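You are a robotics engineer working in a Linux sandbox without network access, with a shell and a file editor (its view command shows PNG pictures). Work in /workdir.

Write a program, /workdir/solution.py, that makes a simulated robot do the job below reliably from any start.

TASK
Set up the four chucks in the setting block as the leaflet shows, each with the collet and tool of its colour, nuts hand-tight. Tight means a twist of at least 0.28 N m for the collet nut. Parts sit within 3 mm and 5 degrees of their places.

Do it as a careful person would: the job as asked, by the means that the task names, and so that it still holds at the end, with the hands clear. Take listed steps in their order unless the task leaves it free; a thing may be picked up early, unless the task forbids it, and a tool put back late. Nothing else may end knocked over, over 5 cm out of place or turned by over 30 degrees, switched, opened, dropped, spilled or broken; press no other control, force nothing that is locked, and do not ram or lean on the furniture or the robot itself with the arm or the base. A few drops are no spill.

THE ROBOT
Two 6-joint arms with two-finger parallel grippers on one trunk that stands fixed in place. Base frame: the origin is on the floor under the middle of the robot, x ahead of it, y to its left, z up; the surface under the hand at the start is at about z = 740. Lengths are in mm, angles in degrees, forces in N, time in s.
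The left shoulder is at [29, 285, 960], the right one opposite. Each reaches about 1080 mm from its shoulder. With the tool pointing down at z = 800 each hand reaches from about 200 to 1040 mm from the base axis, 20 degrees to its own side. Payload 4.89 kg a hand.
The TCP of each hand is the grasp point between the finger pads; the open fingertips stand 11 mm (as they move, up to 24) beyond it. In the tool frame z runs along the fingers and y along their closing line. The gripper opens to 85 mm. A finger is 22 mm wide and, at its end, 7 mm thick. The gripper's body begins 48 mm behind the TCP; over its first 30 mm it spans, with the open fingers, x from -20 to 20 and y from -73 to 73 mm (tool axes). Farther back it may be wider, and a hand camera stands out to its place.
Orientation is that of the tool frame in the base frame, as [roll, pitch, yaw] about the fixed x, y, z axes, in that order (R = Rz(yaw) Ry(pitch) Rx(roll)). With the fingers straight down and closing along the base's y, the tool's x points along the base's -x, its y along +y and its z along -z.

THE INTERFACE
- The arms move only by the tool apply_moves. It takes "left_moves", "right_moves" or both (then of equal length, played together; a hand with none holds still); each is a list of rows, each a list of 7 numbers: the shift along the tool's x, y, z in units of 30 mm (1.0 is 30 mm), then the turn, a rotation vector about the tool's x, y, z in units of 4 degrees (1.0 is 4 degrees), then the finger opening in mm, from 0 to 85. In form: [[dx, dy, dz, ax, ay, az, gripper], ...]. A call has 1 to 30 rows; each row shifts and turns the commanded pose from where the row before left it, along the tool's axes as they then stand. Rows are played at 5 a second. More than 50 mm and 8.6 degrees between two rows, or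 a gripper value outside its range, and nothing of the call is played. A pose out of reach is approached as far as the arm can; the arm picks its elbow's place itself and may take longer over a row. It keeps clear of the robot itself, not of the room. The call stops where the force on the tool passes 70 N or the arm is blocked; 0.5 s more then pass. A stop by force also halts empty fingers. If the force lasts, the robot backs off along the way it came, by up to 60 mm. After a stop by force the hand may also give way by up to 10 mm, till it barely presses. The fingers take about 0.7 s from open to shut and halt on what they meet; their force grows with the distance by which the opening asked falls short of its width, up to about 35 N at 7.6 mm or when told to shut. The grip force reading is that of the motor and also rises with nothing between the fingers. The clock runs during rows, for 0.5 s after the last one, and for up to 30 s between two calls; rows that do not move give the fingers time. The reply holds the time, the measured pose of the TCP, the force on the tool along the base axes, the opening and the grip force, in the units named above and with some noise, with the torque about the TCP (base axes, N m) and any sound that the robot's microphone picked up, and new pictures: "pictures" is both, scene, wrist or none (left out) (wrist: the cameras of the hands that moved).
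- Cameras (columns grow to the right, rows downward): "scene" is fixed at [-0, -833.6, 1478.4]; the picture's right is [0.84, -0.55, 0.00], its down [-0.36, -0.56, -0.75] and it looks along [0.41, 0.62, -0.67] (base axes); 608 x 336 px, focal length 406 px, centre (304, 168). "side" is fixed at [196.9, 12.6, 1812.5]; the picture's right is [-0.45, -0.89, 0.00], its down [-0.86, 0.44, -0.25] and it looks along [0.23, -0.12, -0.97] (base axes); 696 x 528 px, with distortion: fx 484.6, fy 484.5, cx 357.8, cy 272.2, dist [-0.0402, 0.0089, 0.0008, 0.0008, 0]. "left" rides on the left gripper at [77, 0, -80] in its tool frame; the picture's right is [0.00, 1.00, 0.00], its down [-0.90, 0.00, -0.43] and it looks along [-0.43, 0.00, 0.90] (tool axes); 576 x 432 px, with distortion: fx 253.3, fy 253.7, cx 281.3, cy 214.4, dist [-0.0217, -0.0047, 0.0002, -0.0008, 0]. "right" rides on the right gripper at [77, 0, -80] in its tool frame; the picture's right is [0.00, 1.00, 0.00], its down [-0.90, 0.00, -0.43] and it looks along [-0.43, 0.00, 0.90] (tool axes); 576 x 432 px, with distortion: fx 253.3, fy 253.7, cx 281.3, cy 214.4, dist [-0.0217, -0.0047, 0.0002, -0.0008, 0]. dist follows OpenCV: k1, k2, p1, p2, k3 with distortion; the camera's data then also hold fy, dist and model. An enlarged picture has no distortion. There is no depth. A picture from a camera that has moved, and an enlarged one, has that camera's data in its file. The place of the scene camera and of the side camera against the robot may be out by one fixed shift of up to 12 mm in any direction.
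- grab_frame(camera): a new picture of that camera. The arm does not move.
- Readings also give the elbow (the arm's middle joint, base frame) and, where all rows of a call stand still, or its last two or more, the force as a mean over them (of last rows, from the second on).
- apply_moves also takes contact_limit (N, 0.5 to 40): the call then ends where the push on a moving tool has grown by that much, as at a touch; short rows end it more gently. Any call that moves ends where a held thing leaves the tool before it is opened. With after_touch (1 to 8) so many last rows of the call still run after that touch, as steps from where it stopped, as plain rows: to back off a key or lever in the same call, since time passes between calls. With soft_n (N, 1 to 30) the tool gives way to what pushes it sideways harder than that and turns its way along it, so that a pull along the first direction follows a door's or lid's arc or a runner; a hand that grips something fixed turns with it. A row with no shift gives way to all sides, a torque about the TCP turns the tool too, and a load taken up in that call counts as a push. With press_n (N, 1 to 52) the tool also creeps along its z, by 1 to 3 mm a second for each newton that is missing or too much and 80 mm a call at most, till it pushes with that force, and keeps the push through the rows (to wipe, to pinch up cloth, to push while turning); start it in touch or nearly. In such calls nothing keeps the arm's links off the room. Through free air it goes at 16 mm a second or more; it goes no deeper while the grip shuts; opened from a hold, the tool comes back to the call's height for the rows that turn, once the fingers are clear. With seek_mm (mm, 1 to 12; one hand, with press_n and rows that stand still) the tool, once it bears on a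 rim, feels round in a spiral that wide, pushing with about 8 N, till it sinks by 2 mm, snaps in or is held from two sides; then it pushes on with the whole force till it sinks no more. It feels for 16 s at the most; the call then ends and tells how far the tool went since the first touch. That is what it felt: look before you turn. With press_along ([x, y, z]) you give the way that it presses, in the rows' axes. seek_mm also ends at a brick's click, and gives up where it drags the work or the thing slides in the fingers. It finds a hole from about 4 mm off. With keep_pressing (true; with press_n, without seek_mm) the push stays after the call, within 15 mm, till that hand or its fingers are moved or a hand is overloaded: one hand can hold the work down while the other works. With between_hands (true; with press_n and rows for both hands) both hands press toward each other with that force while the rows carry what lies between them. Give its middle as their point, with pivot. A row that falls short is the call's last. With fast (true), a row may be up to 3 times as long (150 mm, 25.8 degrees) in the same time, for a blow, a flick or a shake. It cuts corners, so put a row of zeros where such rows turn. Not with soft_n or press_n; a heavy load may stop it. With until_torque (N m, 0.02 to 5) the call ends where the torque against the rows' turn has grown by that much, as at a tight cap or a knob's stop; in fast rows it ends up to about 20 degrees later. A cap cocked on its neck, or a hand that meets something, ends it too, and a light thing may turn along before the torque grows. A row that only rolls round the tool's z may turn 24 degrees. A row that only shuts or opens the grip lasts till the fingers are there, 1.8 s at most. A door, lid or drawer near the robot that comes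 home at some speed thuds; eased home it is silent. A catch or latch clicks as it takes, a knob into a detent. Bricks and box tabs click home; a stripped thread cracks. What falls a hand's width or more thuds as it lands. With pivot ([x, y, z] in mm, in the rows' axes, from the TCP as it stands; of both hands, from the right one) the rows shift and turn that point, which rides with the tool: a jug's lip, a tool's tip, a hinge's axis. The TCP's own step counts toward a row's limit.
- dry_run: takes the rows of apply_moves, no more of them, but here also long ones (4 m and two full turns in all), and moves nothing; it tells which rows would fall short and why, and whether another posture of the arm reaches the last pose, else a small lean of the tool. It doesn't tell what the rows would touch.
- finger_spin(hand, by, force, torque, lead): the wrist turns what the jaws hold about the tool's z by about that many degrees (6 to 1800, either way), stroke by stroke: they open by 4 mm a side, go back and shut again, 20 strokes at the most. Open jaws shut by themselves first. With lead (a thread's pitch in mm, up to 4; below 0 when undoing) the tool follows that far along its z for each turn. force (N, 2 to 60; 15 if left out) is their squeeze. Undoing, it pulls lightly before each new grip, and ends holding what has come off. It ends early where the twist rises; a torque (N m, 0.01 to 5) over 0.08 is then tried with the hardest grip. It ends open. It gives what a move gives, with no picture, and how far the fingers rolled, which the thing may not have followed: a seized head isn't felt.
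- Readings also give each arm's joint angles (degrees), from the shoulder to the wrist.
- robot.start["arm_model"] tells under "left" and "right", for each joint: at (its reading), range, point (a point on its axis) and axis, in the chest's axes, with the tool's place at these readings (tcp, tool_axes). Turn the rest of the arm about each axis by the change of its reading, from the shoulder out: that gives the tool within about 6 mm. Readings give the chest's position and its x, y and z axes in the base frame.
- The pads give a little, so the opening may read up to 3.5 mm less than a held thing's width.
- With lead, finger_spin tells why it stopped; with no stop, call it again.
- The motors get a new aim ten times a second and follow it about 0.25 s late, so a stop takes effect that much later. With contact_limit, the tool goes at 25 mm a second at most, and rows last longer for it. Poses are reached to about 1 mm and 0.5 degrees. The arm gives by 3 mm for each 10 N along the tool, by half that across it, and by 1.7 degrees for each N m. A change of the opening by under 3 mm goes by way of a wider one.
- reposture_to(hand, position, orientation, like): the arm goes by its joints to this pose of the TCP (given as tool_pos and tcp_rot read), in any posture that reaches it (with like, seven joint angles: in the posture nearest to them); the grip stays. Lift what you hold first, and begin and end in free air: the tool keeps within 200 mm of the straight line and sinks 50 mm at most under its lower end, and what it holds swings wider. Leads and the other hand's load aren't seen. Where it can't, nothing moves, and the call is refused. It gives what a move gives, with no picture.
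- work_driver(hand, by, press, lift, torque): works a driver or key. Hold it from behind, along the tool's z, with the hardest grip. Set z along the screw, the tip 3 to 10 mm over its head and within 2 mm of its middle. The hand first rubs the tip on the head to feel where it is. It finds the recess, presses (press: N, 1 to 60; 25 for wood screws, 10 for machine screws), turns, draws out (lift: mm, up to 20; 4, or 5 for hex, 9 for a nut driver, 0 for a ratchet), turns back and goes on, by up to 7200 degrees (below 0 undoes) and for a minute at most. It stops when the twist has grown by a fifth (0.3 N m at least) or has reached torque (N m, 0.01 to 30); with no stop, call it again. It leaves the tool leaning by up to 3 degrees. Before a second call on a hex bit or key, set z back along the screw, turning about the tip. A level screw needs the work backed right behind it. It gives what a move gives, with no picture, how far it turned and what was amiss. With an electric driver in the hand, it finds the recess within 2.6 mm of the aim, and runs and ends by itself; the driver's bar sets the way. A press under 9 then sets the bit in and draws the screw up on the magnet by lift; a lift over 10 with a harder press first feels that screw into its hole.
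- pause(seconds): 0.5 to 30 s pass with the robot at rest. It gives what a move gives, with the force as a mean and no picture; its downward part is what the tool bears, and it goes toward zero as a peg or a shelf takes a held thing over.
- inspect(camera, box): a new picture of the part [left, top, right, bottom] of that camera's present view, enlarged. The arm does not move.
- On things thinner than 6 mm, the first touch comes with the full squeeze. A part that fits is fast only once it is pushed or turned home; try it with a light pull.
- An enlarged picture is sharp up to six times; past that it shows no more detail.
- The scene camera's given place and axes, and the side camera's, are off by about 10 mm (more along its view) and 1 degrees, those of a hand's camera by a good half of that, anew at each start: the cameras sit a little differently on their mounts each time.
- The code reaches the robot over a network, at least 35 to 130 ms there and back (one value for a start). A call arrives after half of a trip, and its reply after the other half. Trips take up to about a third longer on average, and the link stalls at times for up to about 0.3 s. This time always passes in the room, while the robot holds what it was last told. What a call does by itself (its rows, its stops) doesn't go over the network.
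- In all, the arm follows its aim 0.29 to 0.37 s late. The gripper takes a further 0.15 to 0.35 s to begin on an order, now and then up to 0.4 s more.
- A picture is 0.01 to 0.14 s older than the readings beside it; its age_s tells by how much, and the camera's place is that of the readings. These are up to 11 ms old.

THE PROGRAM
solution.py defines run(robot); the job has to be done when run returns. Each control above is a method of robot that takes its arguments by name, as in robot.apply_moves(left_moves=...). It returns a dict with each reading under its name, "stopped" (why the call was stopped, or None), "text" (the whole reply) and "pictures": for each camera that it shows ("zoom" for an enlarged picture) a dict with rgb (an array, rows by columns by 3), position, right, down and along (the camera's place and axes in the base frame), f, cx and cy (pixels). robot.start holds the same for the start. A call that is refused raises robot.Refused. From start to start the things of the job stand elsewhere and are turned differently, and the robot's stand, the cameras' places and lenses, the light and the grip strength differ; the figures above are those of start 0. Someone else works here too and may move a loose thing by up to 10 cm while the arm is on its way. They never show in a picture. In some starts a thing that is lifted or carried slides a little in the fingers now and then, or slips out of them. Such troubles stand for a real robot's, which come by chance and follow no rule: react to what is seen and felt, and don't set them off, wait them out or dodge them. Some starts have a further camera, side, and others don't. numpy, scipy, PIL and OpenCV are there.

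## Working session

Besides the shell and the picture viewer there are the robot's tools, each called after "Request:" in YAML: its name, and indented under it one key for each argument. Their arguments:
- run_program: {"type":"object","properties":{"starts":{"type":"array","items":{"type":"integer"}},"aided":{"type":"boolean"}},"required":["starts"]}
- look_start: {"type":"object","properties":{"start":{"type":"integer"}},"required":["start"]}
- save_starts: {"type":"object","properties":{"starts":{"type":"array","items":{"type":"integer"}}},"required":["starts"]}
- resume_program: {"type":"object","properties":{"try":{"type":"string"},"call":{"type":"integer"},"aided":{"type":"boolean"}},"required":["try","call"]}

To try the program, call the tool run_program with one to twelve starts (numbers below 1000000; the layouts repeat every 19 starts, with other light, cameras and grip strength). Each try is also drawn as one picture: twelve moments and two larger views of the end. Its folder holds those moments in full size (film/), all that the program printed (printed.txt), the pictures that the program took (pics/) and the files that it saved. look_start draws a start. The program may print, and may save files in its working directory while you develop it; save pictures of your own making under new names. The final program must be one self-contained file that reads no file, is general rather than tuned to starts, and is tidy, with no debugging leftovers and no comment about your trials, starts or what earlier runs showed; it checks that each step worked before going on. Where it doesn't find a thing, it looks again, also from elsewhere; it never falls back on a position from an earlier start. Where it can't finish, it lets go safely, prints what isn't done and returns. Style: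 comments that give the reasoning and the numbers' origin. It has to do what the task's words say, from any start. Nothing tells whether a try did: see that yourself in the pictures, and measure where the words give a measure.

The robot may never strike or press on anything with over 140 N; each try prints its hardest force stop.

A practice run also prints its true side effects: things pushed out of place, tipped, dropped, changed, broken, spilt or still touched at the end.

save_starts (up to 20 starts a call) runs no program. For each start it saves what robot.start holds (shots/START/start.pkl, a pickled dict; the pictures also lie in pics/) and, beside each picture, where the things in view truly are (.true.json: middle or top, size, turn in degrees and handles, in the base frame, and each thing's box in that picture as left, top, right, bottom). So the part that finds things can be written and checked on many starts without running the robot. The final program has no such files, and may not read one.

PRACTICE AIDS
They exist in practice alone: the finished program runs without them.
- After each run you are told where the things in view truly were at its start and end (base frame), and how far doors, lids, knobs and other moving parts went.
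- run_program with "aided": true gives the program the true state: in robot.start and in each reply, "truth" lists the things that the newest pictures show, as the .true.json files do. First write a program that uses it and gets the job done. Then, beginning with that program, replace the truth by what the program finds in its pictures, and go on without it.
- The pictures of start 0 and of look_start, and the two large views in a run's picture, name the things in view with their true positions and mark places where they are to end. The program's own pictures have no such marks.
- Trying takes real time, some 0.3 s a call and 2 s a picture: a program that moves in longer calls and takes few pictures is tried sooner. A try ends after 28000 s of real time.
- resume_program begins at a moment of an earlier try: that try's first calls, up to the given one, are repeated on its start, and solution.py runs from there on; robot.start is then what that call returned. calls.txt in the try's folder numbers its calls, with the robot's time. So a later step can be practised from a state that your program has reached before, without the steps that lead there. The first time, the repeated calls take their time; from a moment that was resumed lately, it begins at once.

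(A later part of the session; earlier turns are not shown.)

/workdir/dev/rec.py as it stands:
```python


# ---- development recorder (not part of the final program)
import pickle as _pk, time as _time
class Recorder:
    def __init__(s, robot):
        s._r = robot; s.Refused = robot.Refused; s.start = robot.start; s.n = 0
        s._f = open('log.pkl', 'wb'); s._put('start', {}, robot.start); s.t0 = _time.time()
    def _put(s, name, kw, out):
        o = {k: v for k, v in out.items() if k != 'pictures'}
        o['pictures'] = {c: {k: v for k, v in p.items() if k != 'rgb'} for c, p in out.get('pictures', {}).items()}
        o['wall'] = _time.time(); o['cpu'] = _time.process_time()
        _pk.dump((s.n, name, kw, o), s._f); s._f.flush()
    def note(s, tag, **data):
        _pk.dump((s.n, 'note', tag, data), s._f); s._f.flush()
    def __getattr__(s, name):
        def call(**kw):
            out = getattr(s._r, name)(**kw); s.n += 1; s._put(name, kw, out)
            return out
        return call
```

```bash
cd /workdir && ls && wc -l src/*.py && cat build.sh && cat src/10_base.py src/20_view.py src/25_colour.py
```

```text
bak
base0.py
build.sh
cal0.py
cal006.pkl
cal1.py
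cal_s0.npy
dev
lib.py
mosaic.py
pics
prof0.py
runs
shots
solution.py
src
start0
t1.py
tools_truth.py
v
   111 src/10_base.py
   150 src/20_view.py
    41 src/25_colour.py
   112 src/30_fit.py
   123 src/35_shapes.py
    96 src/40_block.py
   180 src/42_search.py
   118 src/44_terrain.py
   231 src/50_arm.py
   233 src/60_cell.py
   201 src/70_plan.py
   438 src/80_job.py
  2034 total
#!/bin/bash
# usage: build.sh [experiment.py]  -> lib.py (the program) and solution.py
cd /workdir; cat src/*.py > lib.py
if [ -n "$1" ]; then cat lib.py dev/rec.py "$@" > solution.py; else cp lib.py solution.py; fi
python3 -c "import ast;ast.parse(open('solution.py').read())"
from contextlib import suppress
from copy import copy
from functools import cache, cached_property
from itertools import chain, product
from operator import itemgetter

import cv2
import numpy as np
from scipy import ndimage
from scipy.optimize import least_squares
from scipy.spatial.transform import Rotation

TABLE = 740.0                       # height of the bench, from the task
X, Y, Z = np.eye(3)
DOWN = np.diag([-1.0, 1.0, -1.0])   # tool axes with the fingers straight down
COLOURS = ("red", "yellow", "green", "blue")    # T1 to T4 on the leaflet
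KINDS = ("chuck", "collet", "nut", "tool")      # in the leaflet's order


class Trouble(Exception):
    """A step did not work as meant; the caller looks again and retries."""


def cheapest(options):
    """Tuples that begin with a cost, in order and without the impossible ones."""
    return sorted((option for option in options if option[0] < np.inf), key=itemgetter(0))


def best_first(finds):
    """Tuples that begin with a score, in order."""
    return sorted(finds, key=itemgetter(0), reverse=True)


# ---------------------------------------------------------------- geometry

def norm(v):
    return np.linalg.norm(v, axis=-1)


def unit(v):
    v = np.asarray(v, float)
    return v / np.maximum(norm(v), 1e-9)[..., None]


def turn(vector):
    """Rotation matrix of a rotation vector given in degrees."""
    return Rotation.from_rotvec(vector, degrees=True).as_matrix()


def turn_vector(matrix):
    return Rotation.from_matrix(matrix).as_rotvec(degrees=True)


def angle(a, b):
    return float(np.degrees(np.arctan2(norm(np.cross(a, b)), np.dot(a, b))))


def swing(a, b):
    """The smallest rotation that takes direction a to direction b."""
    across = np.cross(a, b)
    return turn((unit(across) if norm(across) > 1e-9 else X) * angle(a, b))


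def heading(degrees):
    a = np.radians(degrees)
    return np.stack([np.cos(a), np.sin(a), 0 * a], axis=-1)


def bearing(v):
    return float(np.degrees(np.arctan2(v[1], v[0])))


def wrap(degrees, period=360.0):
    return (degrees + period / 2) % period - period / 2


def ramp(value, zero, one):
    """A soft threshold: 0 at `zero`, 1 at `one`."""
    return np.clip((value - zero) / (one - zero), 0, 1)


class Pose:
    """A frame: its origin p, and its axes as the columns of R."""

    def __init__(self, p=(0, 0, 0), R=np.eye(3)):
        self.p, self.R = np.array(p, float), np.array(R, float)

    def __matmul__(self, other):
        return Pose(self.p + self.R @ other.p, self.R @ other.R)

    @property
    def axis(self):
        return self.R[:, 2]

    def inverse(self):
        return Pose(-self.p @ self.R, self.R.T)

    def outward(self, points):
        return np.asarray(points, float) @ self.R.T + self.p

    def inward(self, points):
        return (np.asarray(points, float) - self.p) @ self.R

    def shifted(self, by):
        return Pose(self.p + by, self.R)

    def at_height(self, z):
        return Pose([self.p[0], self.p[1], z], self.R)

    def turned(self, matrix, about):
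        return Pose(about + matrix @ (self.p - about), matrix @ self.R)


# ---------------------------------------------------------------- the gripper's shape

def fingertip(opening):
    """How far the fingertips stand beyond the TCP.

    They swing on 57.5 mm links, which gives the stated 11 mm when open and 24 mm when shut.
    """
    return np.sqrt(57.5 ** 2 - (opening / 2 - 5.5) ** 2) - 33.0


def hand_boxes(opening):
    """The hand as boxes (low corner, high corner) in the tool frame, measured in pictures of it."""
    y, tip = opening / 2, fingertip(opening)
    finger = [((-11, y, tip - 38), (11, y + 7.5, tip)),                 # pad
              ((-9, y + 7.5, tip - 42), (9, y + 15, tip - 5)),          # its back
              ((-20, y, -60), (20, y + 16, tip - 40)),                  # inner link
              ((-14, y + 16, -85), (14, max(y + 34, 60), tip - 43))]    # outer link
    mirrored = [((a[0], -b[1], a[2]), (b[0], -a[1], b[2])) for a, b in finger]
    body = [((-20, -68, -100), (20, 68, -55)),
            ((-42, -48, -230), (42, 48, -62)),
            ((40, -26, -130), (108, 26, -62))]                          # the camera and its bracket
    return np.array(finger + mirrored + body, float)


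@cache
def hand_points(opening):
    """Points on the hand's surface, denser on the fingers."""
    points = []
    for low, high in hand_boxes(opening):
        counts = np.ceil((high - low) / (7.5 if high[2] > 0 else 16)).astype(int)
        grid = np.indices(counts + 1).reshape(3, -1).T / counts
        points.append(low + (high - low) * grid[(grid % 1 == 0).any(axis=1)])
    return np.vstack(points)


class Boxes:
    """A solid made of boxes that share one frame."""

    def __init__(self, pose, boxes):
        self.pose, self.boxes = pose, np.array(boxes, float)

    def gap(self, points):
        p = self.pose.inward(points)[..., None, :]
        return norm(np.maximum(np.maximum(self.boxes[:, 0] - p, p - self.boxes[:, 1]), 0)).min(axis=-1)

    def hides(self, eye, points):
        eye = self.pose.inward(eye)
        sight = (self.pose.inward(points) - eye)[:, None] + 1e-9
        a, b = (self.boxes[:, 0] - eye) / sight, (self.boxes[:, 1] - eye) / sight
        enter, leave = np.minimum(a, b).max(axis=2), np.maximum(a, b).min(axis=2)
        return ((enter < leave) & (enter < 1) & (leave > 0)).any(axis=1)


# ---------------------------------------------------------------- pictures

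MOUNT = Pose([77, 0, -80], turn(Y * -25.4) @ turn(Z * 90))      # a hand camera, as stated


class View:
    """A hand camera's picture, free of distortion, with the pose it was taken from."""

    def __init__(self, picture, arm):
        self.arm, self.opening, self.screens, self.source = arm, arm.opening, [], None
        self.f, self.middle = picture["f"], np.array([picture["cx"], picture["cy"]])
        rgb = np.ascontiguousarray(picture["rgb"], np.uint8)
        if "dist" in picture:
            ideal = np.array([[self.f, 0, self.middle[0]], [0, self.f, self.middle[1]], [0, 0, 1]])
            lens = ideal.copy()
            lens[1, 1] = picture["fy"]
            rgb = cv2.undistort(rgb, lens, np.array(picture["dist"], float), None, ideal)
        self.size = np.array(rgb.shape[1::-1])
        self.rgb = cv2.GaussianBlur(rgb, (0, 0), 0.7)
        # The picture's axes are finer than the tool's angles. Its place can be 1 mm off the
        # tool's reading, and it is that reading which the arm is steered by.
        axes = np.array([picture[k] for k in ("right", "down", "along")], float).T
        self.reading = Pose(arm.read("tool_pos"), Rotation.from_matrix(axes).as_matrix() @ MOUNT.R.T)

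    @property
    def hand(self):
        return self.reading.shifted(self.arm.bias)

    @property
    def eye(self):
        return self.hand @ self.arm.mount

    @cached_property
    def looks(self):
        return self.source.looks if self.source else materials(self)

    def shows(self, material):
        return self.looks[..., material] & self.looks[..., IN_SIGHT]

    def project(self, points):
        q = self.eye.inward(points)
        return q[..., :2] / np.maximum(q[..., 2:], 1) * self.f + self.middle

    def on_level(self, pixels, z):
        """Where the rays through these pixels meet the height z."""
        eye = self.eye
        flat = (np.asarray(pixels, float) - self.middle) / self.f
        ray = flat @ eye.R[:, :2].T + eye.axis
        return eye.p + ray * (z - eye.p[2]) / np.minimum(ray[..., 2:], -1e-3)

    def frames(self, pixels, margin=3):
        return ((pixels > margin) & (pixels < self.size - 1 - margin)).all(axis=-1)

    def sees(self, points):
        """Whether the points are in the picture, behind neither the fingers nor a screen."""
        seen = self.frames(self.project(points))
        for screen in [Boxes(self.hand, hand_boxes(self.opening)[:-2] + [[-0.8], [0.8]])] + self.screens:
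            seen &= ~screen.hides(self.eye.p, points)
        return seen

    def behind(self, screens):
        """The same view, knowing of further things that stand in the way."""
        view = copy(self)
        view.screens, view.source = self.screens + screens, self
        return view

    def open_mask(self, margin=3.0):
        """1 where the picture shows the room and 0 where it shows the hand."""
        mask = np.pad(np.ones(self.size[::-1] - 4, np.float32), 2)
        corners = np.indices((2, 2, 2)).reshape(3, -1).T
        for low, high in hand_boxes(self.opening)[:-2]:
            box = np.where(corners, high + margin, low - margin)
            fill_hull(mask, self.project(self.hand.outward(box)), 0)
        return mask


def tones(rgb):
    """In logarithms, exposure and colour cast only add constants; the 10 tames dark grain."""
    return np.log(rgb + np.float32(10))


def fill_hull(image, pixels, value):
    hull = cv2.convexHull(np.round(np.clip(pixels, -4000, 4000) * 8).astype(np.int32))
    cv2.fillConvexPoly(image, hull, value, shift=3)


def sample(image, pixels, border=cv2.BORDER_REPLICATE):
    """The image's values on a two-dimensional array of pixel positions."""
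    return np.float32(cv2.remap(image, np.float32(pixels), None, cv2.INTER_LINEAR, borderMode=border))


def level_grid(low, high, step, z):
    x, y = np.meshgrid(np.arange(low[0], high[0], step), np.arange(low[1], high[1], step),
                       indexing="ij")
    return np.dstack([x, y, np.full(x.shape, z, float)])


# ---------------------------------------------------------------- telling materials apart

MATERIALS = COLOURS + ("dark", "steel")
DARK, STEEL, WOOD, IN_SIGHT = 4, 5, 6, 7


def hues(tone):
    return tone[..., ::2] - tone[..., 1:2]


def wood_hue(views, points):
    """The commonest hue at these points of the bench: the wood, as this camera shows it."""
    found = np.vstack([hues(tones(sample(view.rgb, view.project(points)[None])[0]))[view.sees(points)]
                       for view in views])
    hue = np.median(found, axis=0)
    for _ in range(5):
        hue = np.average(found, axis=0, weights=np.exp(-(norm(found - hue) / 0.12) ** 2))
    return hue


def materials(view):
    """How much each pixel looks like each material, from 0 to 255, and last whether it shows the room.

    Against the wood, grey lies at hue (-0.19, 0.32) and the four paints beyond the limits below.
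    Steel mirrors its surroundings, so it may well look like wood.
    """
    tone = tones(view.rgb)
    u, v = np.moveaxis(hues(tone) - view.arm.wood.astype(np.float32), 2, 0)
    woody = (np.hypot(u, v) < 0.08) & (view.rgb[..., 0] > 50)
    shade = float(np.median(tone[woody, 0]) if woody.mean() > 0.03 else np.log(150)) - tone[..., 0]
    red = ramp(u, 0.15, 0.4) * ramp(abs(v - 0.12), 0.45, 0.3)
    yellow = ramp(v, -0.22, -0.45) * ramp(abs(u), 0.3, 0.15)
    green = ramp(-u - 0.6 * v, 0.12, 0.35) * ramp(u, -0.15, -0.3) * ramp(v, 0.4, 0.25)
    blue = ramp(v - u / 2, 0.46, 0.6) * ramp(u, -0.1, -0.2)
    bare = 1 - np.maximum.reduce([red, yellow, green, blue])
    wood = ramp(abs(v + 0.07), 0.3, 0.2) * ramp(u, 0.25, 0.15) * ramp(shade, 0.8, 0.5) * bare
    dark = ramp(shade + np.clip(v, 0, 0.3), 0.25, 0.5) * (1 - wood) * bare
    steel = bare - wood / 2
    return np.dstack([np.uint8(255 * layer) for layer in (red, yellow, green, blue, dark, steel, wood, view.open_mask())])
```

```bash
cd /workdir && cat src/30_fit.py src/35_shapes.py
```

```text
# ---------------------------------------------------------------- fitting shapes to edges

# How each material stands out from wood and steel, as weights of the tones R, G and B.
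CONTRAST = np.array([(1, -0.6, -0.4), (0.45, 0.45, -0.9), (-0.9, 1, -0.1), (-0.8, 0, 0.8),
                     (-0.6, -0.3, -0.1), (0, 0, 0)])


class Outline:
    """Edge points of a model: where each is, how it runs, which way is out and what lies inside."""

    def __init__(self, table=np.zeros((0, 10))):
        self.table = table

    points = property(lambda self: self.table[:, 0:3])
    tangents = property(lambda self: self.table[:, 3:6])
    outward = property(lambda self: self.table[:, 6:9])
    materials = property(lambda self: self.table[:, 9].astype(int))

    def add(self, points, tangents, outward, material):
        rows = np.empty((len(points), 10))
        rows[:, 0:3], rows[:, 3:6], rows[:, 6:9], rows[:, 9] = points, tangents, outward, material
        self.table = np.vstack([self.table, rows])

    def add_line(self, a, b, outward, material, gap):
        a, b = np.array(a, float), np.array(b, float)
        n = max(1, round(norm(b - a) / gap))
        self.add(a + np.outer((np.arange(n) + 0.5) / n, b - a), unit(b - a), unit(outward), material)

    def only(self, chosen):
        return Outline(self.table[chosen])

    def thinned(self, most):
        return self.only(slice(None, None, 1 + len(self.table) // most))

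    def drawn(self, view, pose):
        """Its pixels, the directions along and out of it there, and the pixels to a mm."""
        world = pose.outward([self.points, self.points + self.tangents / 10, self.points + self.outward / 10])
        pixels, ahead, out = view.project(world)
        along = unit(ahead - pixels)
        across = along[:, ::-1] * (1, -1)
        across *= np.where(((out - pixels) * across).sum(axis=1) < 0, -1, 1)[:, None]
        return pixels, along, across, view.f / max(view.eye.inward(world[0].mean(axis=0))[2], 1)


def find_edges(view, pose, outline, reach):
    """For each outline point, the best edge within `reach` mm across it.

    Returns the visible points, the edges' pixels, their normals, weights from 0 to 1, the pixels
    to a mm and whether a contrast was expected there.
    """
    outline = outline.only(view.sees(pose.outward(outline.points)))
    points, contrast = outline.points, CONTRAST[outline.materials]
    if len(points) < 5:
        return None
    pixels, along, across, scale = outline.drawn(view, pose)
    span = max(reach * scale, 2.0)
    s = np.arange(-np.ceil(span) - 2.5, np.ceil(span) + 2.6, 0.5)
    line = pixels[:, None] + s[:, None] * across[:, None]
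    rgb = sum(sample(view.rgb, line + k * along[:, None]) for k in (-1.5, 0, 1.5)) / 3
    # The steepest change gives the place; the change of tone tells whether it is the right edge.
    slope, s = norm(rgb[:, 5:-3] - rgb[:, 3:-5]), s[4:-4]
    fall = np.einsum("nsc,nc->ns", tones(rgb[:, :-8]) - tones(rgb[:, 8:]), contrast)
    marked = contrast.any(axis=1)
    merit = slope * np.where(marked[:, None], ramp(fall, 0.04, 0.3), 0.5)
    peak = (slope[:, 1:-1] >= slope[:, :-2]) & (slope[:, 1:-1] > slope[:, 2:])
    merit = merit[:, 1:-1] * peak
    best = (merit * np.exp(-0.5 * (s[1:-1] / span) ** 2)).argmax(axis=1)
    n = np.arange(len(best))
    a, b, c = (slope[n, best + k] for k in range(3))
    offset = s[best + 1] + np.clip(0.25 * (a - c) / np.minimum(a - 2 * b + c, -1e-6), -0.25, 0.25)
    weight = ramp(merit[n, best], 2.0, 10.0)        # grey levels a pixel; grain stays under 2
    return points, pixels + offset[:, None] * across, across, weight, scale, marked


def fit_edges(outline_from, place, spread, views, reaches, x=None):
    """Move a model until its outline lies on the pictures' edges.

    `place` turns the unknowns into the model's pose and `spread` says how far each may stray.
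    Returns the pose and the share of the marked outline that found its edge.
    """
    spread = np.array(spread, float)
    x = 0 * spread if x is None else x.copy()
    for reach in reaches:
        pose = place(x)
        found = [(view, find_edges(view, pose, outline_from(pose.inward(view.eye.p)), reach))
                 for view in views]
        found = [(view, *edges) for view, edges in found if edges]
        if not found:
            return pose, 0.0
        weight = np.concatenate([f[4] for f in found])
        marked = np.concatenate([f[6] for f in found])
        # An edge is good to a third of the search width, and to half a pixel at best.
        slack = np.concatenate([np.full(len(f[1]), max(reach * f[5] / 3, 0.5)) for f in found])

        def misses(x):
            pose = place(x)
            return np.concatenate([((view.project(pose.outward(points)) - pixels) * across).sum(axis=1)
                                   for view, points, pixels, across, *_ in found]) / slack

        miss = misses(x)
        slopes = np.array([(misses(x + 0.01 * e) - miss) / 0.01 for e in np.eye(len(x))]).T
        change = 0 * x
        for _ in range(6):
            # Neighbouring points err together, so about five of them count as one.
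            w = weight / (1 + (miss + slopes @ change) ** 2) / 5
            change = -np.linalg.solve(slopes.T @ (slopes * w[:, None]) + np.diag(spread ** -2),
                                      slopes.T @ (w * miss) + x / spread ** 2)
        x += change
    on_edge = (abs(miss + slopes @ change) < 2) & (weight > 0.1)
    return place(x), float(on_edge[marked].sum() / max(marked.sum(), 20))


# ---------------------------------------------------------------- the parts' shapes

class Shape:
    """A turned part. Its frame has the origin at the foot and z along the axis, as it is fitted.

    The profile lists corners (height, radius, material of the stretch that follows).
    """

    def __init__(self, kind, colour, profile, seat, hold, lying):
        self.kind, self.colour = kind, colour
        self.name = f"{colour} {kind}" if colour else kind
        self.z, self.r = np.array([corner[:2] for corner in profile], float).T
        self.materials = np.array([MATERIALS.index(corner[2]) for corner in profile[:-1]])
        self.length, self.radius = self.z.max(), self.r.max()
        self.seat = seat        # the foot's height above the block's top when in place
        self.hold = hold        # the stretch of the axis where the pads may grip
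        self.lying = lying      # tilts in which it comes to rest on its side
        self.width = 2 * self.radius_at(np.linspace(*hold, 9)).max()
        self.mark = self.materials.min()        # what it is spotted by: its colour, or being dark
        marked = np.flatnonzero(self.materials[:-1] == self.mark)[0]
        self.mark_height = (self.z[marked] + self.z[marked + 2]) / 2 if colour else self.length / 2
        run = np.stack([np.diff(self.z), np.diff(self.r)], axis=1)
        self.run = unit(run)
        counts = np.where(abs(run[:, 0]) > 1.5, np.ceil(norm(run) / 2), 0).astype(int)
        self.stretch = np.repeat(np.arange(len(run)), counts)
        self.share = np.concatenate([(np.arange(n) + 0.5) / n for n in counts])
        counts = np.clip(self.r[1:-1] * 3, 8, 48).astype(int)
        self.corner = np.repeat(np.arange(1, len(run)), counts)
        self.spoke = heading(np.concatenate([np.arange(n) * 360 / n for n in counts]))

    def radius_at(self, z):
        return np.interp(z, self.z + 1e-6 * np.arange(len(self.z)), self.r, left=0, right=0)

    def outline(self, eye):
        """The silhouette and the borders between materials, as seen from `eye` (part frame)."""
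        dz, dr = self.run.T
        # Flanks: the two lines on each cone along which the sight grazes it.
        k = self.stretch
        graze = (self.r[k] + dr[k] / dz[k] * (eye[2] - self.z[k])) / max(norm(eye[:2]), 1e-6)
        k, share, graze = (a[abs(graze) < 1] for a in (k, self.share, graze))
        spoke = heading(bearing(eye) + np.degrees(np.r_[np.arccos(graze), -np.arccos(graze)]))
        k, share = np.tile(k, 2), np.tile(share, 2)
        z, r = ((a[k] + share * (a[k + 1] - a[k]))[:, None] for a in (self.z, self.r))
        outline = Outline()
        outline.add(r * spoke + z * Z, dr[k, None] * spoke + dz[k, None] * Z, spoke, self.materials[k])

        # Rims: where one of two stretches faces away, or where the material changes.
        k, spoke = self.corner, self.spoke
        points = self.r[k, None] * spoke + self.z[k, None] * Z
        out, up = spoke @ eye - self.r[k], eye[2] - self.z[k]
        below, above = (dz[j] * out - dr[j] * up > 0 for j in (k - 1, k))
        convex = dr[k - 1] * dz[k] > dz[k - 1] * dr[k]
        lower, upper = self.materials[k - 1], self.materials[k]
        inside = np.where(below & (~above | (lower < upper)), k - 1, k)
        away = (dr[inside, None] * spoke + dz[inside, None] * Z) * np.where(inside < k, 1, -1)[:, None]
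        shown = ((below != above) & convex) | (below & above & (lower != upper))
        outline.add(points[shown], np.cross(Z, spoke[shown]), away[shown], self.materials[inside[shown]])
        return outline.only(~self.hides(eye, outline.points))

    def hides(self, eye, points):
        """Test each sight line at the height of every corner and where it comes nearest the axis."""
        sight = eye - points + 1e-9
        nearest = -(points * sight)[:, :2].sum(axis=1) / norm(sight[:, :2]) ** 2
        t = np.c_[(self.z - points[:, 2:]) / sight[:, 2:], nearest]
        cut = points[:, None] + t[..., None] * sight[:, None]
        solid = np.c_[np.tile(self.r, (len(t), 1)), self.radius_at(cut[:, -1, 2])]
        return ((t > 1e-4) & (t < 1) & (norm(cut[..., :2]) < solid - 0.1)).any(axis=1)

    @cached_property
    def surface(self):
        z = np.linspace(0.1, self.length - 0.1, int(self.length / 4))[:, None, None]
        return (z * Z + self.radius_at(z) * heading(np.arange(0, 360, 30))).reshape(-1, 3)

    def placed(self, mark, axis):
        return Pose(mark - axis * self.mark_height, swing(Z, axis))

    def resting(self, xy, tilt, azimuth=0.0):
        """Its pose with the mark over xy and its lowest point on the bench."""
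        R = turn(Z * azimuth) @ turn(Y * tilt)
        return Pose(np.r_[xy[:2] - R[:2, 2] * self.mark_height, TABLE - self.lowest(R[2, 2])], R)

    def lowest(self, rise):
        """Height of its lowest point over the foot's middle, given the axis' upward part."""
        return (self.z * rise - self.r * np.sqrt(max(1 - rise ** 2, 0))).min()


# The profiles were measured in enlarged pictures; they agree with a BT30 chuck for ER25 collets.

def chuck(colour):
    profile = [(0, 0, "dark"), (0, 4, "dark"), (1.2, 5.5, "dark"), (4.5, 5.5, "dark"), (6.5, 3.3, "dark"),
               (12.2, 3.3, "dark"), (12.2, 8.2, "dark"), (16.8, 8.2, "steel"), (66, 15.9, "dark"),
               (66, 23, "dark"), (70.5, 23, "dark"), (72.5, 19.5, "dark"), (74.5, 19.5, "dark"),
               (77, 23, "dark"), (81.6, 23, "dark"), (82, 16.85, colour), (91, 16.85, colour),
               (91, 15.85, "steel"), (112.8, 15.85, "steel"), (114, 15, "steel"), (114, 0)]
    return Shape("chuck", colour, profile, seat=-66, hold=(93, 113), lying=(76, 90, 102))


def collet(colour, bore):
    profile = [(0, 0, "steel"), (0, 8.9, "steel"), (19.5, 11.95, colour), (27.7, 13.05, colour),
               (34, 10.7, colour), (34, bore / 2 + 1.2, "steel"), (34, 0)]
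    return Shape("collet", colour, profile, seat=25, hold=(23, 31), lying=(82,))


def tool(colour, shank, working_end, hold=(42, 52), lying=(86, 94)):
    r = shank / 2
    profile = [(0, 0, "steel"), (0, r, "steel"), (41, r, colour), (41, r + 3, colour),
               (52.6, r + 3, colour)] + working_end
    return Shape("tool", colour, profile, seat=25, hold=hold, lying=lying)


CHUCKS = [chuck(colour) for colour in COLOURS]
COLLETS = [collet(colour, bore) for colour, bore in zip(COLOURS, (6, 8, 10, 12))]
NUT = Shape("nut", None, [(0, 0, "dark"), (0, 19.8, "dark"), (1.3, 20.9, "dark"), (23, 20.9, "dark"),
                          (25, 19.3, "dark"), (25, 0)], seat=44, hold=(3, 23), lying=(90,))
TOOLS = [
    tool("red", 6, [(53, 2.7, "steel"), (56, 1.5, "steel"), (84.4, 1.5, "red"), (86, 2.8, "red"),
                    (88, 2.8, "red"), (90, 1, "red"), (90, 0)]),
    tool("yellow", 8, [(53, 4, "yellow"), (97.8, 4, "yellow"), (100, 0)]),
    tool("green", 10, [(53, 5, "steel"), (96, 5, "steel"), (97, 4, "steel"), (97, 0)]),
    tool("blue", 12, [(53, 5.5, "steel"), (60, 5.5, "steel"), (63, 10.5, "steel"), (70.5, 10.5, "steel"),
                      (80, 0)], hold=(62, 71), lying=(86,))]
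```

```bash
cd /workdir && cat src/40_block.py src/42_search.py src/44_terrain.py
```

```text
# ---------------------------------------------------------------- the setting block

class Block(Boxes):
    """The setting block. Its frame lies mid-way on the socket rings' top, y toward socket T1."""

    TOP = TABLE + 72.0
    PITCH = 78.0
    KEY = 5.5

    def __init__(self, pose):
        body, foot_plate = ((-34, -156, -72), (34, 156, -3.3)), ((-38, -176, -72), (38, 176, -68))
        super().__init__(pose, (body, foot_plate))

    def socket(self, k):
        return self.pose.outward([0, (1.5 - k) * self.PITCH, 0])

    @classmethod
    def spot(cls, view, around=None):
        """Match the block's top (dark holes and keys on a light face) in one view."""
        step = 2.0
        if around is None:
            grid, yaws = level_grid((150, -800), (1150, 800), step, cls.TOP), np.arange(-42, 43, 2)
        else:
            grid = level_grid(around.p - 200, around.p + 200, step, cls.TOP)
            yaws = [bearing(around.R[:, 0])]
        pixels = view.project(grid)
        valid = sample(view.open_mask(), pixels, cv2.BORDER_CONSTANT)
        # The blue channel sets the light grey block off against both holes and wood.
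        shade = tones(sample(view.rgb, pixels)[..., 2])
        shade = (shade - cv2.blur(shade * valid, (41, 41)) / (cv2.blur(valid, (41, 41)) + 1e-3)) * valid
        best = (-1, None)
        for yaw in yaws:
            R = turn(Z * yaw)
            x, y, _ = np.moveaxis(level_grid((-170, -170), (171, 171), step, 0) @ R, 2, 0)
            face = ((abs(x) < 32) & (abs(y) < 150)).astype(np.float32)
            y = wrap(y - cls.PITCH / 2, cls.PITCH)
            light = (np.hypot(x, y) > 17) & ((abs(x) > 7) | (abs(y) > 26))
            pattern = ((light - light[face > 0].mean()) * face).astype(np.float32)
            # The added grain keeps plain surfaces from matching by chance.
            energy = cv2.matchTemplate(shade ** 2 + 0.01, face, cv2.TM_CCORR)
            match = cv2.matchTemplate(shade, pattern, cv2.TM_CCORR) / np.sqrt(energy * (pattern ** 2).sum())
            i, j = np.unravel_index(match.argmax(), match.shape)
            if match[i, j] > best[0]:
                best = (match[i, j], Pose(grid[i + 85, j + 85], R))
        return best

    @classmethod
    def outline(cls, eye):
        """The block's crisp edges as seen from `eye` (block frame): long edges and key tops."""
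        outline = Outline()
        for x in (-34.1, 34.1):
            outline.add_line([x, -140, -3.2], [x, 140, -3.2], X * x, STEEL, gap=5)
        for y in (np.arange(4) - 1.5) * cls.PITCH:
            for key in (Y * (y - 22), Y * (y + 22)):
                for out, half, wide in ((X, 7.25, 4), (-X, 7.25, 4), (Y, 4, 7.25), (-Y, 4, 7.25)):
                    middle, along = key + out * half, np.cross(out, Z) * (wide - 1.5)
                    # Where a key's side faces the camera, its outline is its foot, not its top.
                    middle[2] = 0 if (eye - middle) @ out > 0 else cls.KEY
                    outline.add_line(middle - along, middle + along, out, DARK, gap=1.2)
            # Only the near side of a socket's mouth is crisp; the far side shades off into the bore.
            rim = heading(np.r_[-48:49:6, 132:229:6])
            rim = rim[rim @ unit(eye - Y * y) > -0.15]
            outline.add(Y * y + 16.9 * rim, np.cross(rim, Z), rim, DARK)
        return outline


def calibrate(block, views):
    """Fit the block's pose, each camera's seat and the second arm's offset to views of the block."""
    arms = list(dict.fromkeys(view.arm for view in views))
    rough = block.pose
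    # What the task says of the cameras' seats (6 mm, 0.6 degrees) bounds the fit.
    spread = np.r_[50, 50, 1, 10, np.tile([6, 6, 6, 0.8, 0.8, 0.8, 1, 1, 1], len(arms))]

    def place(x):
        block.pose = Pose(rough.p + x[:3], turn(Z * x[3]) @ rough.R)
        for arm, own in zip(arms, x[4:].reshape(-1, 9)):
            arm.mount, arm.bias = MOUNT @ Pose(own[:3], turn(own[3:6])), own[6:].copy()
        return block.pose

    # The cameras start up to 10 mm out, too far for edges, so whole matches come first.
    place(0 * spread)
    marks = []
    for view in views:
        seen = Block.spot(view, rough)[1]
        middle = seen.inward(view.on_level(view.size / 2, Block.TOP))
        marks.append((view, middle, view.size / 2))

    def misses(x):
        pose = place(x)
        return np.concatenate([(view.on_level(pixel, pose.p[2]) - pose.outward(mark))[:2]
                               for view, mark, pixel in marks] + [x / spread, x[3:4]])

    x = least_squares(misses, 0 * spread, loss="soft_l1").x
    return fit_edges(Block.outline, place, spread, views, (3, 2.5, 2, 1.5, 1, 1, 0.7, 0.7), x)[1]


# ---------------------------------------------------------------- finding loose parts

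def agreement(view, outline, pose, shifts=np.zeros((1, 3)), copies=1):
    """How well a view bears an outline out, for each shift and each of the outline's copies.

    Returns the support and the count of its points, apart for coloured, dark and steel edges.
    """
    pixels, _, across, scale = outline.drawn(view, pose)
    middle = pose.outward(outline.points.mean(axis=0))
    pixels = pixels + (view.project(middle + shifts) - view.project(middle))[:, None]

    def probe(distance):
        x, y = np.moveaxis(np.clip(pixels + distance * across + 0.5, 0, view.size - 1).astype(int), 2, 0)
        index = y * view.size[0] + x
        layers = [view.looks.take(index * (IN_SIGHT + 1) + k) / 255 for k in (outline.materials, WOOD, IN_SIGHT)]
        return layers + [tones(view.rgb.reshape(-1, 3).take(index, axis=0))]

    inner, _, seen, tone = probe(-max(1.8, 1.5 * scale))
    outer, wood, seen_too, other_tone = probe(max(2.2, 2 * scale))
    group = np.maximum(outline.materials - DARK + 1, 0)
    # A grey edge counts for most against the wood, since fixtures are full of grey edges.
    edge = ramp(norm(tone - other_tone), 0.06, 0.25) * (1 + wood) / 2
    support = inner * np.where(group == 0, 1 - outer, edge)
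    sums = (np.stack([support, 0 * support + 1]) * seen * seen_too).reshape(2, len(shifts), copies, -1)
    return sums @ np.eye(3)[group[:sums.shape[3]]]


def overall(support, count):
    weight = ramp(count, 0, 8) * (1, 1, 0.5)
    return (weight * support / np.maximum(count, 1)).sum(axis=-1) / np.maximum(weight.sum(axis=-1), 1)


def likeness(shape, pose, views, shifts=np.zeros((1, 3))):
    """How much the views look like the shape in this pose, from 0 to 1, for each of the shifts."""
    sums = np.zeros((2, len(shifts), 1, 3))
    for view in views:
        outline = shape.outline(pose.inward(view.eye.p))
        outline = outline.only(view.sees(pose.outward(outline.points)))
        if len(outline.table):
            sums += agreement(view, outline, pose, shifts)
    return overall(*sums).squeeze()[()]


def blobs(shape, view):
    """Middles of the patches that have the look and about the size of the shape's mark."""
    mask = (view.shows(shape.mark) > 127).astype(np.uint8)
    scale = view.f / (view.eye.p[2] - TABLE - 25)
    if not shape.colour:
        # A nut's patch can merge with other dark things, but stays a bulge of its own.
        depth = cv2.distanceTransform(ndimage.binary_fill_holes(mask).astype(np.uint8), cv2.DIST_L2, 5) / scale
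        peak = depth >= ndimage.maximum_filter(depth, int(14 * scale))
        mask = (peak & (depth > 8) & (depth < 36)).astype(np.uint8)
    _, labels, stats, middles = cv2.connectedComponentsWithStats(mask)
    area = stats[:, cv2.CC_STAT_AREA] / (scale * 2 * shape.radius_at(shape.mark_height)) ** 2
    fits = (area > (0.07 if shape.colour else 0)) & (area < 5) & (norm(stats[:, 2:4]) < 100 * scale)
    # A patch that runs out of sight may be the plug of a long cable.
    fits[labels[ndimage.minimum_filter(view.looks[..., IN_SIGHT], 3) == 0]] = False
    return middles[fits & view.sees(view.on_level(np.nan_to_num(middles), TABLE))]


def nearest_views(views, point, most):
    views = [view for view in views if view.frames(view.project(point), 12)
             and view.looks[(*view.project(point)[::-1].astype(int), IN_SIGHT)]]
    return sorted(views, key=lambda view: norm(view.eye.p - point) / view.f)[:most]


def refine(shape, pose, views, reaches, shift=4.0, lift=2.0, swivel=8.0, tip=4.0):
    """Fit a part's pose to the views; the last four say how far it may be out (mm, degrees)."""
    mark = pose.outward(Z * shape.mark_height)
    across = unit(np.cross(Z, pose.axis) + 1e-6 * X)
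    if abs(pose.axis[2]) > 0.9:
        swivel = tip

    def place(x):
        return pose.turned(turn(across * x[3] + np.cross(pose.axis, across) * x[4]), mark).shifted(x[:3])

    return fit_edges(shape.outline, place, (shift, shift, lift, tip, swivel), views, reaches)


def search(shape, views, allowed):
    """Likely poses of a shape that rests on the bench, as (likeness, pose), best first."""
    reach = 16 if shape.kind == "chuck" else 5
    guesses = []
    # Tools cannot stand on their tips, and which way up a nut is shows only from near by.
    for tilt in (0,) + (180,) * (shape.kind in ("chuck", "collet")) + shape.lying:
        standing = tilt in (0, 180)
        azimuths = [0] if standing else np.arange(0, 360, 10)
        span, step = (reach, 2.5) if standing else (reach / 2, reach / 2)
        shifts = level_grid((-span, -span), (span + 1, span + 1), step, 0).reshape(-1, 3)
        height = shape.resting(0 * X, tilt).outward(Z * shape.mark_height)[2]
        seeds = np.vstack([view.on_level(blobs(shape, view), height) for view in views])
        seeds = seeds[allowed(seeds)]
        # A lying part looks much the same from anywhere above, so one fan of outlines serves.
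        fan = Outline()
        top = shape.outline(shape.resting(0 * X, tilt).inward(Z * (TABLE + 400))).thinned(90)
        for pose in (shape.resting(0 * X, tilt, azimuth) for azimuth in azimuths):
            fan.add(pose.outward(top.points), top.tangents @ pose.R.T, top.outward @ pose.R.T, top.materials)
        while len(seeds):
            same = norm(seeds - seeds[0]) < 4 + reach / 2
            seed, seeds = seeds[same].mean(axis=0), seeds[~same]
            chosen, pose = nearest_views(views, seed, 6 if standing else 3), shape.resting(seed, tilt)
            if len(chosen) < 2:
                continue
            scores = overall(*sum(
                agreement(view, shape.outline(pose.inward(view.eye.p)), pose, shifts) if standing else
                agreement(view, fan, Pose(seed * (1, 1, 0)), shifts, len(azimuths)) for view in chosen))
            i, j = np.unravel_index(scores.argmax(), scores.shape)
            guesses.append((scores[i, j], seed + shifts[i], tilt, azimuths[j]))

    found, tried = [], []
    for score, mark, tilt, azimuth in best_first(guesses):
        if score < 0.3 or len(tried) >= (5 if shape.colour else 14):
            break
        pose = shape.resting(mark, tilt, azimuth)
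        if any(norm(mark - other) < 12 and angle(pose.axis, axis) < 40 for other, axis in tried):
            continue
        tried += [(mark, pose.axis)]
        chosen = nearest_views(views, mark, 6)
        pose, _ = refine(shape, pose, chosen, (5, 4, 3), tip=0.5 if tilt in (0, 180) else 6)
        found.append((likeness(shape, pose, chosen), pose))
    return best_first(found)


def sightings(shape, views, allowed):
    """Points at any height where several views agree on a patch like the shape's mark, best first."""
    patches = [blobs(shape, view) for view in views]
    points = np.vstack([view.on_level(pixels, TABLE + z)
                        for view, pixels in zip(views, patches) for z in range(6, 180, 3)])
    points = points[allowed(points)]
    votes, voters = np.zeros((2, len(points)))
    for view, pixels in zip(views, patches):
        miss = norm(view.project(points)[:, None] - pixels).min(axis=1, initial=1e3)
        votes += np.exp(-(miss * norm(points - view.eye.p) / view.f / (2 + shape.radius / 2)) ** 2)
        voters += view.sees(points)
    scores, found = (votes - 1) / (voters + 1), []
    while scores.max(initial=0) > 0.1:
        found.append(points[scores.argmax()])
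        scores[norm((points - found[-1]) * (1, 1, 0.4)) < 25] = 0
    return found


def orient(shape, mark, views):
    """The best (likeness, pose) for a shape whose mark is about here, however it is turned."""
    cube = np.array(list(product((-1, 0, 1), repeat=3)), float)

    def scored(mark, axis, step):
        scores = likeness(shape, shape.placed(mark, axis), views, cube * step)
        return scores.max(), mark + cube[scores.argmax()] * step, axis

    def narrowed(_, mark, axis):
        for degrees, step in ((12, 3), (8, 2), (4, 1)):
            cone = unit(Z + np.radians(degrees) * heading(np.arange(0, 360, 60))) @ swing(Z, axis).T
            _, mark, axis = best_first(scored(mark, each, step) for each in [axis, *cone])[0]
        pose, _ = refine(shape, shape.placed(mark, axis), views, (3, 2, 1.5, 1), lift=4, tip=8)
        return likeness(shape, pose, views), pose

    # Directions about 22 degrees apart, and then a closer search round the six best that differ.
    axes = [turn(Z * azimuth) @ turn(Y * tilt) @ Z for tilt in np.arange(0, 181, 22.5)
            for azimuth in np.linspace(0, 360, 1 + int(15 * np.sin(np.radians(tilt))), endpoint=False)]
    starts = []
    for start in best_first(scored(mark, axis, 1 + shape.radius / 5) for axis in axes):
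        if len(starts) < 6 and all(angle(start[2], other[2]) > 35 for other in starts):
            starts.append(start)
    return best_first(narrowed(*start) for start in starts)[0]


def right_way_round(pose, views):
    """A nut's pose with its axis toward the end with the small hole (8 mm radius; the thread has 16)."""
    flipped, evidence = pose @ Pose(Z * NUT.length, turn(X * 180)), 0
    radii = np.arange(5, 18.1, 0.5)
    for view, (end, sign) in product(views, ((pose, 1), (flipped, -1))):
        face = end.outward(Z * NUT.length + radii[:, None, None] * heading(np.arange(0, 360, 10)))
        facing = unit(view.eye.p - face[0, 0]) @ end.axis
        if facing > 0.2:
            tone = tones(sample(view.rgb, view.project(face)))
            edges = norm(tone[3:] - tone[:-3]).clip(0, 0.3) * view.sees(face[-1])
            evidence += sign * facing * (edges[:8].max(axis=0) - edges[-8:].max(axis=0)).mean()
    return pose if evidence >= 0 else flipped


# ---------------------------------------------------------------- what is in the way

class Part:
    """A part of the job and where it was last seen."""

    def __init__(self, shape, pose):
        self.shape, self.pose = shape, pose

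    @property
    def mark(self):
        return self.pose.outward(Z * self.shape.mark_height)

    @property
    def handle(self):
        return self.pose.outward(Z * np.mean(self.shape.hold))

    @property
    def standing(self):
        return self.pose.axis[2] > 0.995

    @property
    def surface(self):
        return self.pose.outward(self.shape.surface)

    def hides(self, eye, points):
        eye, points = self.pose.inward(eye), self.pose.inward(points)
        half = self.shape.length / 2
        near = norm(np.cross(unit(points - eye), Z * half - eye)) < half + self.shape.radius
        if near.any():
            near[near] = self.shape.hides(eye, points[near])
        return near

    def gap(self, points, most=30.0):
        """Distance from the points to the part, taken as a stack of discs, up to a limit."""
        q = self.pose.inward(points)
        gap = np.full(q.shape[:-1], most, float)
        near = norm(q - Z * q[..., 2:].clip(0, self.shape.length)) < self.shape.radius + most
        z = np.linspace(0, self.shape.length - 0.1, 24)
        beside = np.maximum(norm(q[near, :2])[:, None] - self.shape.radius_at(z + 0.05), 0)
        gap[near] = np.hypot(beside, q[near, 2:] - z).min(axis=1, initial=most)
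        return gap


class Terrain:
    """An upper bound for the height of the fixtures: space is free where wood was seen through it."""

    STEP = 4.0

    def __init__(self, block, views, parts):
        self.block = block
        # The area is the bench as far as the survey shows it; the leaflets are 265 mm tall.
        self.low = np.r_[block.pose.p[:2] - (400, 680), TABLE]
        ground = level_grid(self.low, block.pose.p + (300, 680, 0), self.STEP, TABLE)
        levels = np.arange(0, 280, self.STEP)
        bare = np.any([sample(view.shows(WOOD), view.project(ground), cv2.BORDER_CONSTANT) > 127
                       for view in views], axis=0)
        self.front = ground[np.argmax(bare.mean(axis=1) > 0.6), 0, 0]       # the bench's near edge
        free = np.zeros((len(levels), *bare.shape), bool)
        for view in views:
            pixels = np.dstack(np.meshgrid(*map(np.arange, view.size)))
            floor = (view.on_level(pixels, TABLE)[..., 0] < self.front + 10) * view.looks[..., IN_SIGHT]
            seen = cv2.erode(np.maximum(view.shows(WOOD), floor), np.ones((3, 3)))
            lens = np.array([[view.f, 0, view.middle[0]], [0, view.f, view.middle[1]], Z]) @ view.eye.R.T
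            for k, z in enumerate(levels):
                plane = lens @ np.array([Y * self.STEP, X * self.STEP, self.low + Z * z - view.eye.p]).T
                free[k] |= cv2.warpPerspective(seen, plane, bare.shape[::-1],
                                               flags=cv2.WARP_INVERSE_MAP | cv2.INTER_LINEAR) > 127
        free[-1] = True
        height = levels[free.argmax(axis=0)]
        # The block and the parts have exact models, so their rough hulls are taken out.
        x, y, _ = np.moveaxis(block.pose.inward(ground), 2, 0)
        height[(ground[..., 0] < self.front + 10) | ((abs(x) < 46) & (abs(y) < 176))] = 0
        for part in parts:
            fill_hull(height, self.cells_under(part.surface, 7), 0)
        height = ndimage.grey_closing(height, 5)        # wood also shows through the rack's holes
        labels, count = ndimage.label(height > 0)
        for k in range(1, count + 1):
            patch = labels == k
            tall = np.argwhere(patch & (height == levels[-1]))
            if len(tall) > 300 and abs(y[patch]).min() < 200:
                # The block's leaflet, whose print may pass for wood here and there.
                fill_hull(height, tall[:, ::-1], levels[-1])
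            elif abs(y[patch]).max() < 600:
                # Racks are flat-topped: their hull is true at its eaves and only rises inward.
                height[patch] = np.percentile(height[patch], 30) + 4
        # No wood shows in front of the block's leaflet, but it leans back by over 20 degrees.
        behind = (x > 40) & (abs(y) < 330)
        ramped = 2.5 * self.STEP * np.cumsum(behind & (height > 0), axis=0) + 15
        self.height = np.where(behind, np.minimum(height, ramped), height)
        # Distances within each level, and then to the levels below, as far as 100 mm.
        flat = np.dstack([cv2.distanceTransform(np.uint8(z >= self.height), cv2.DIST_L2, 5).clip(0, 25)
                          for z in levels])
        self.distance = flat.copy()
        for k in range(1, 25):
            np.minimum(self.distance[..., k:], np.hypot(flat[..., :-k], k), out=self.distance[..., k:])

    def cells_under(self, points, margin):
        wide = points[:, None] + margin * heading(np.arange(0, 360, 30))
        return (wide.reshape(-1, 3) - self.low)[:, 1::-1] / self.STEP

    def gap(self, points):
        """Distance from the points to the nearest fixture."""
        cells = np.moveaxis((points - self.low) / self.STEP, -1, 0)
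        rough = ndimage.map_coordinates(self.distance, cells, order=1, cval=25) * self.STEP
        return np.minimum(rough, self.block.gap(points))

    def skyline(self, parts):
        """A function for the height to stay above in travel, with 20 mm to spare sideways."""
        sky = ndimage.grey_dilation(self.height, 11)
        block = self.block.pose.outward(list(product((-34, 34), (-156, 156), (Block.KEY,))))
        for points in [block] + [part.surface for part in parts]:
            layer = np.zeros_like(sky)
            fill_hull(layer, self.cells_under(points, 20), points[:, 2].max() - TABLE)
            sky = np.maximum(sky, layer)
        return lambda points: TABLE + ndimage.map_coordinates(
            sky, ((points - self.low) / self.STEP).T[:2], order=0, mode="nearest")
```

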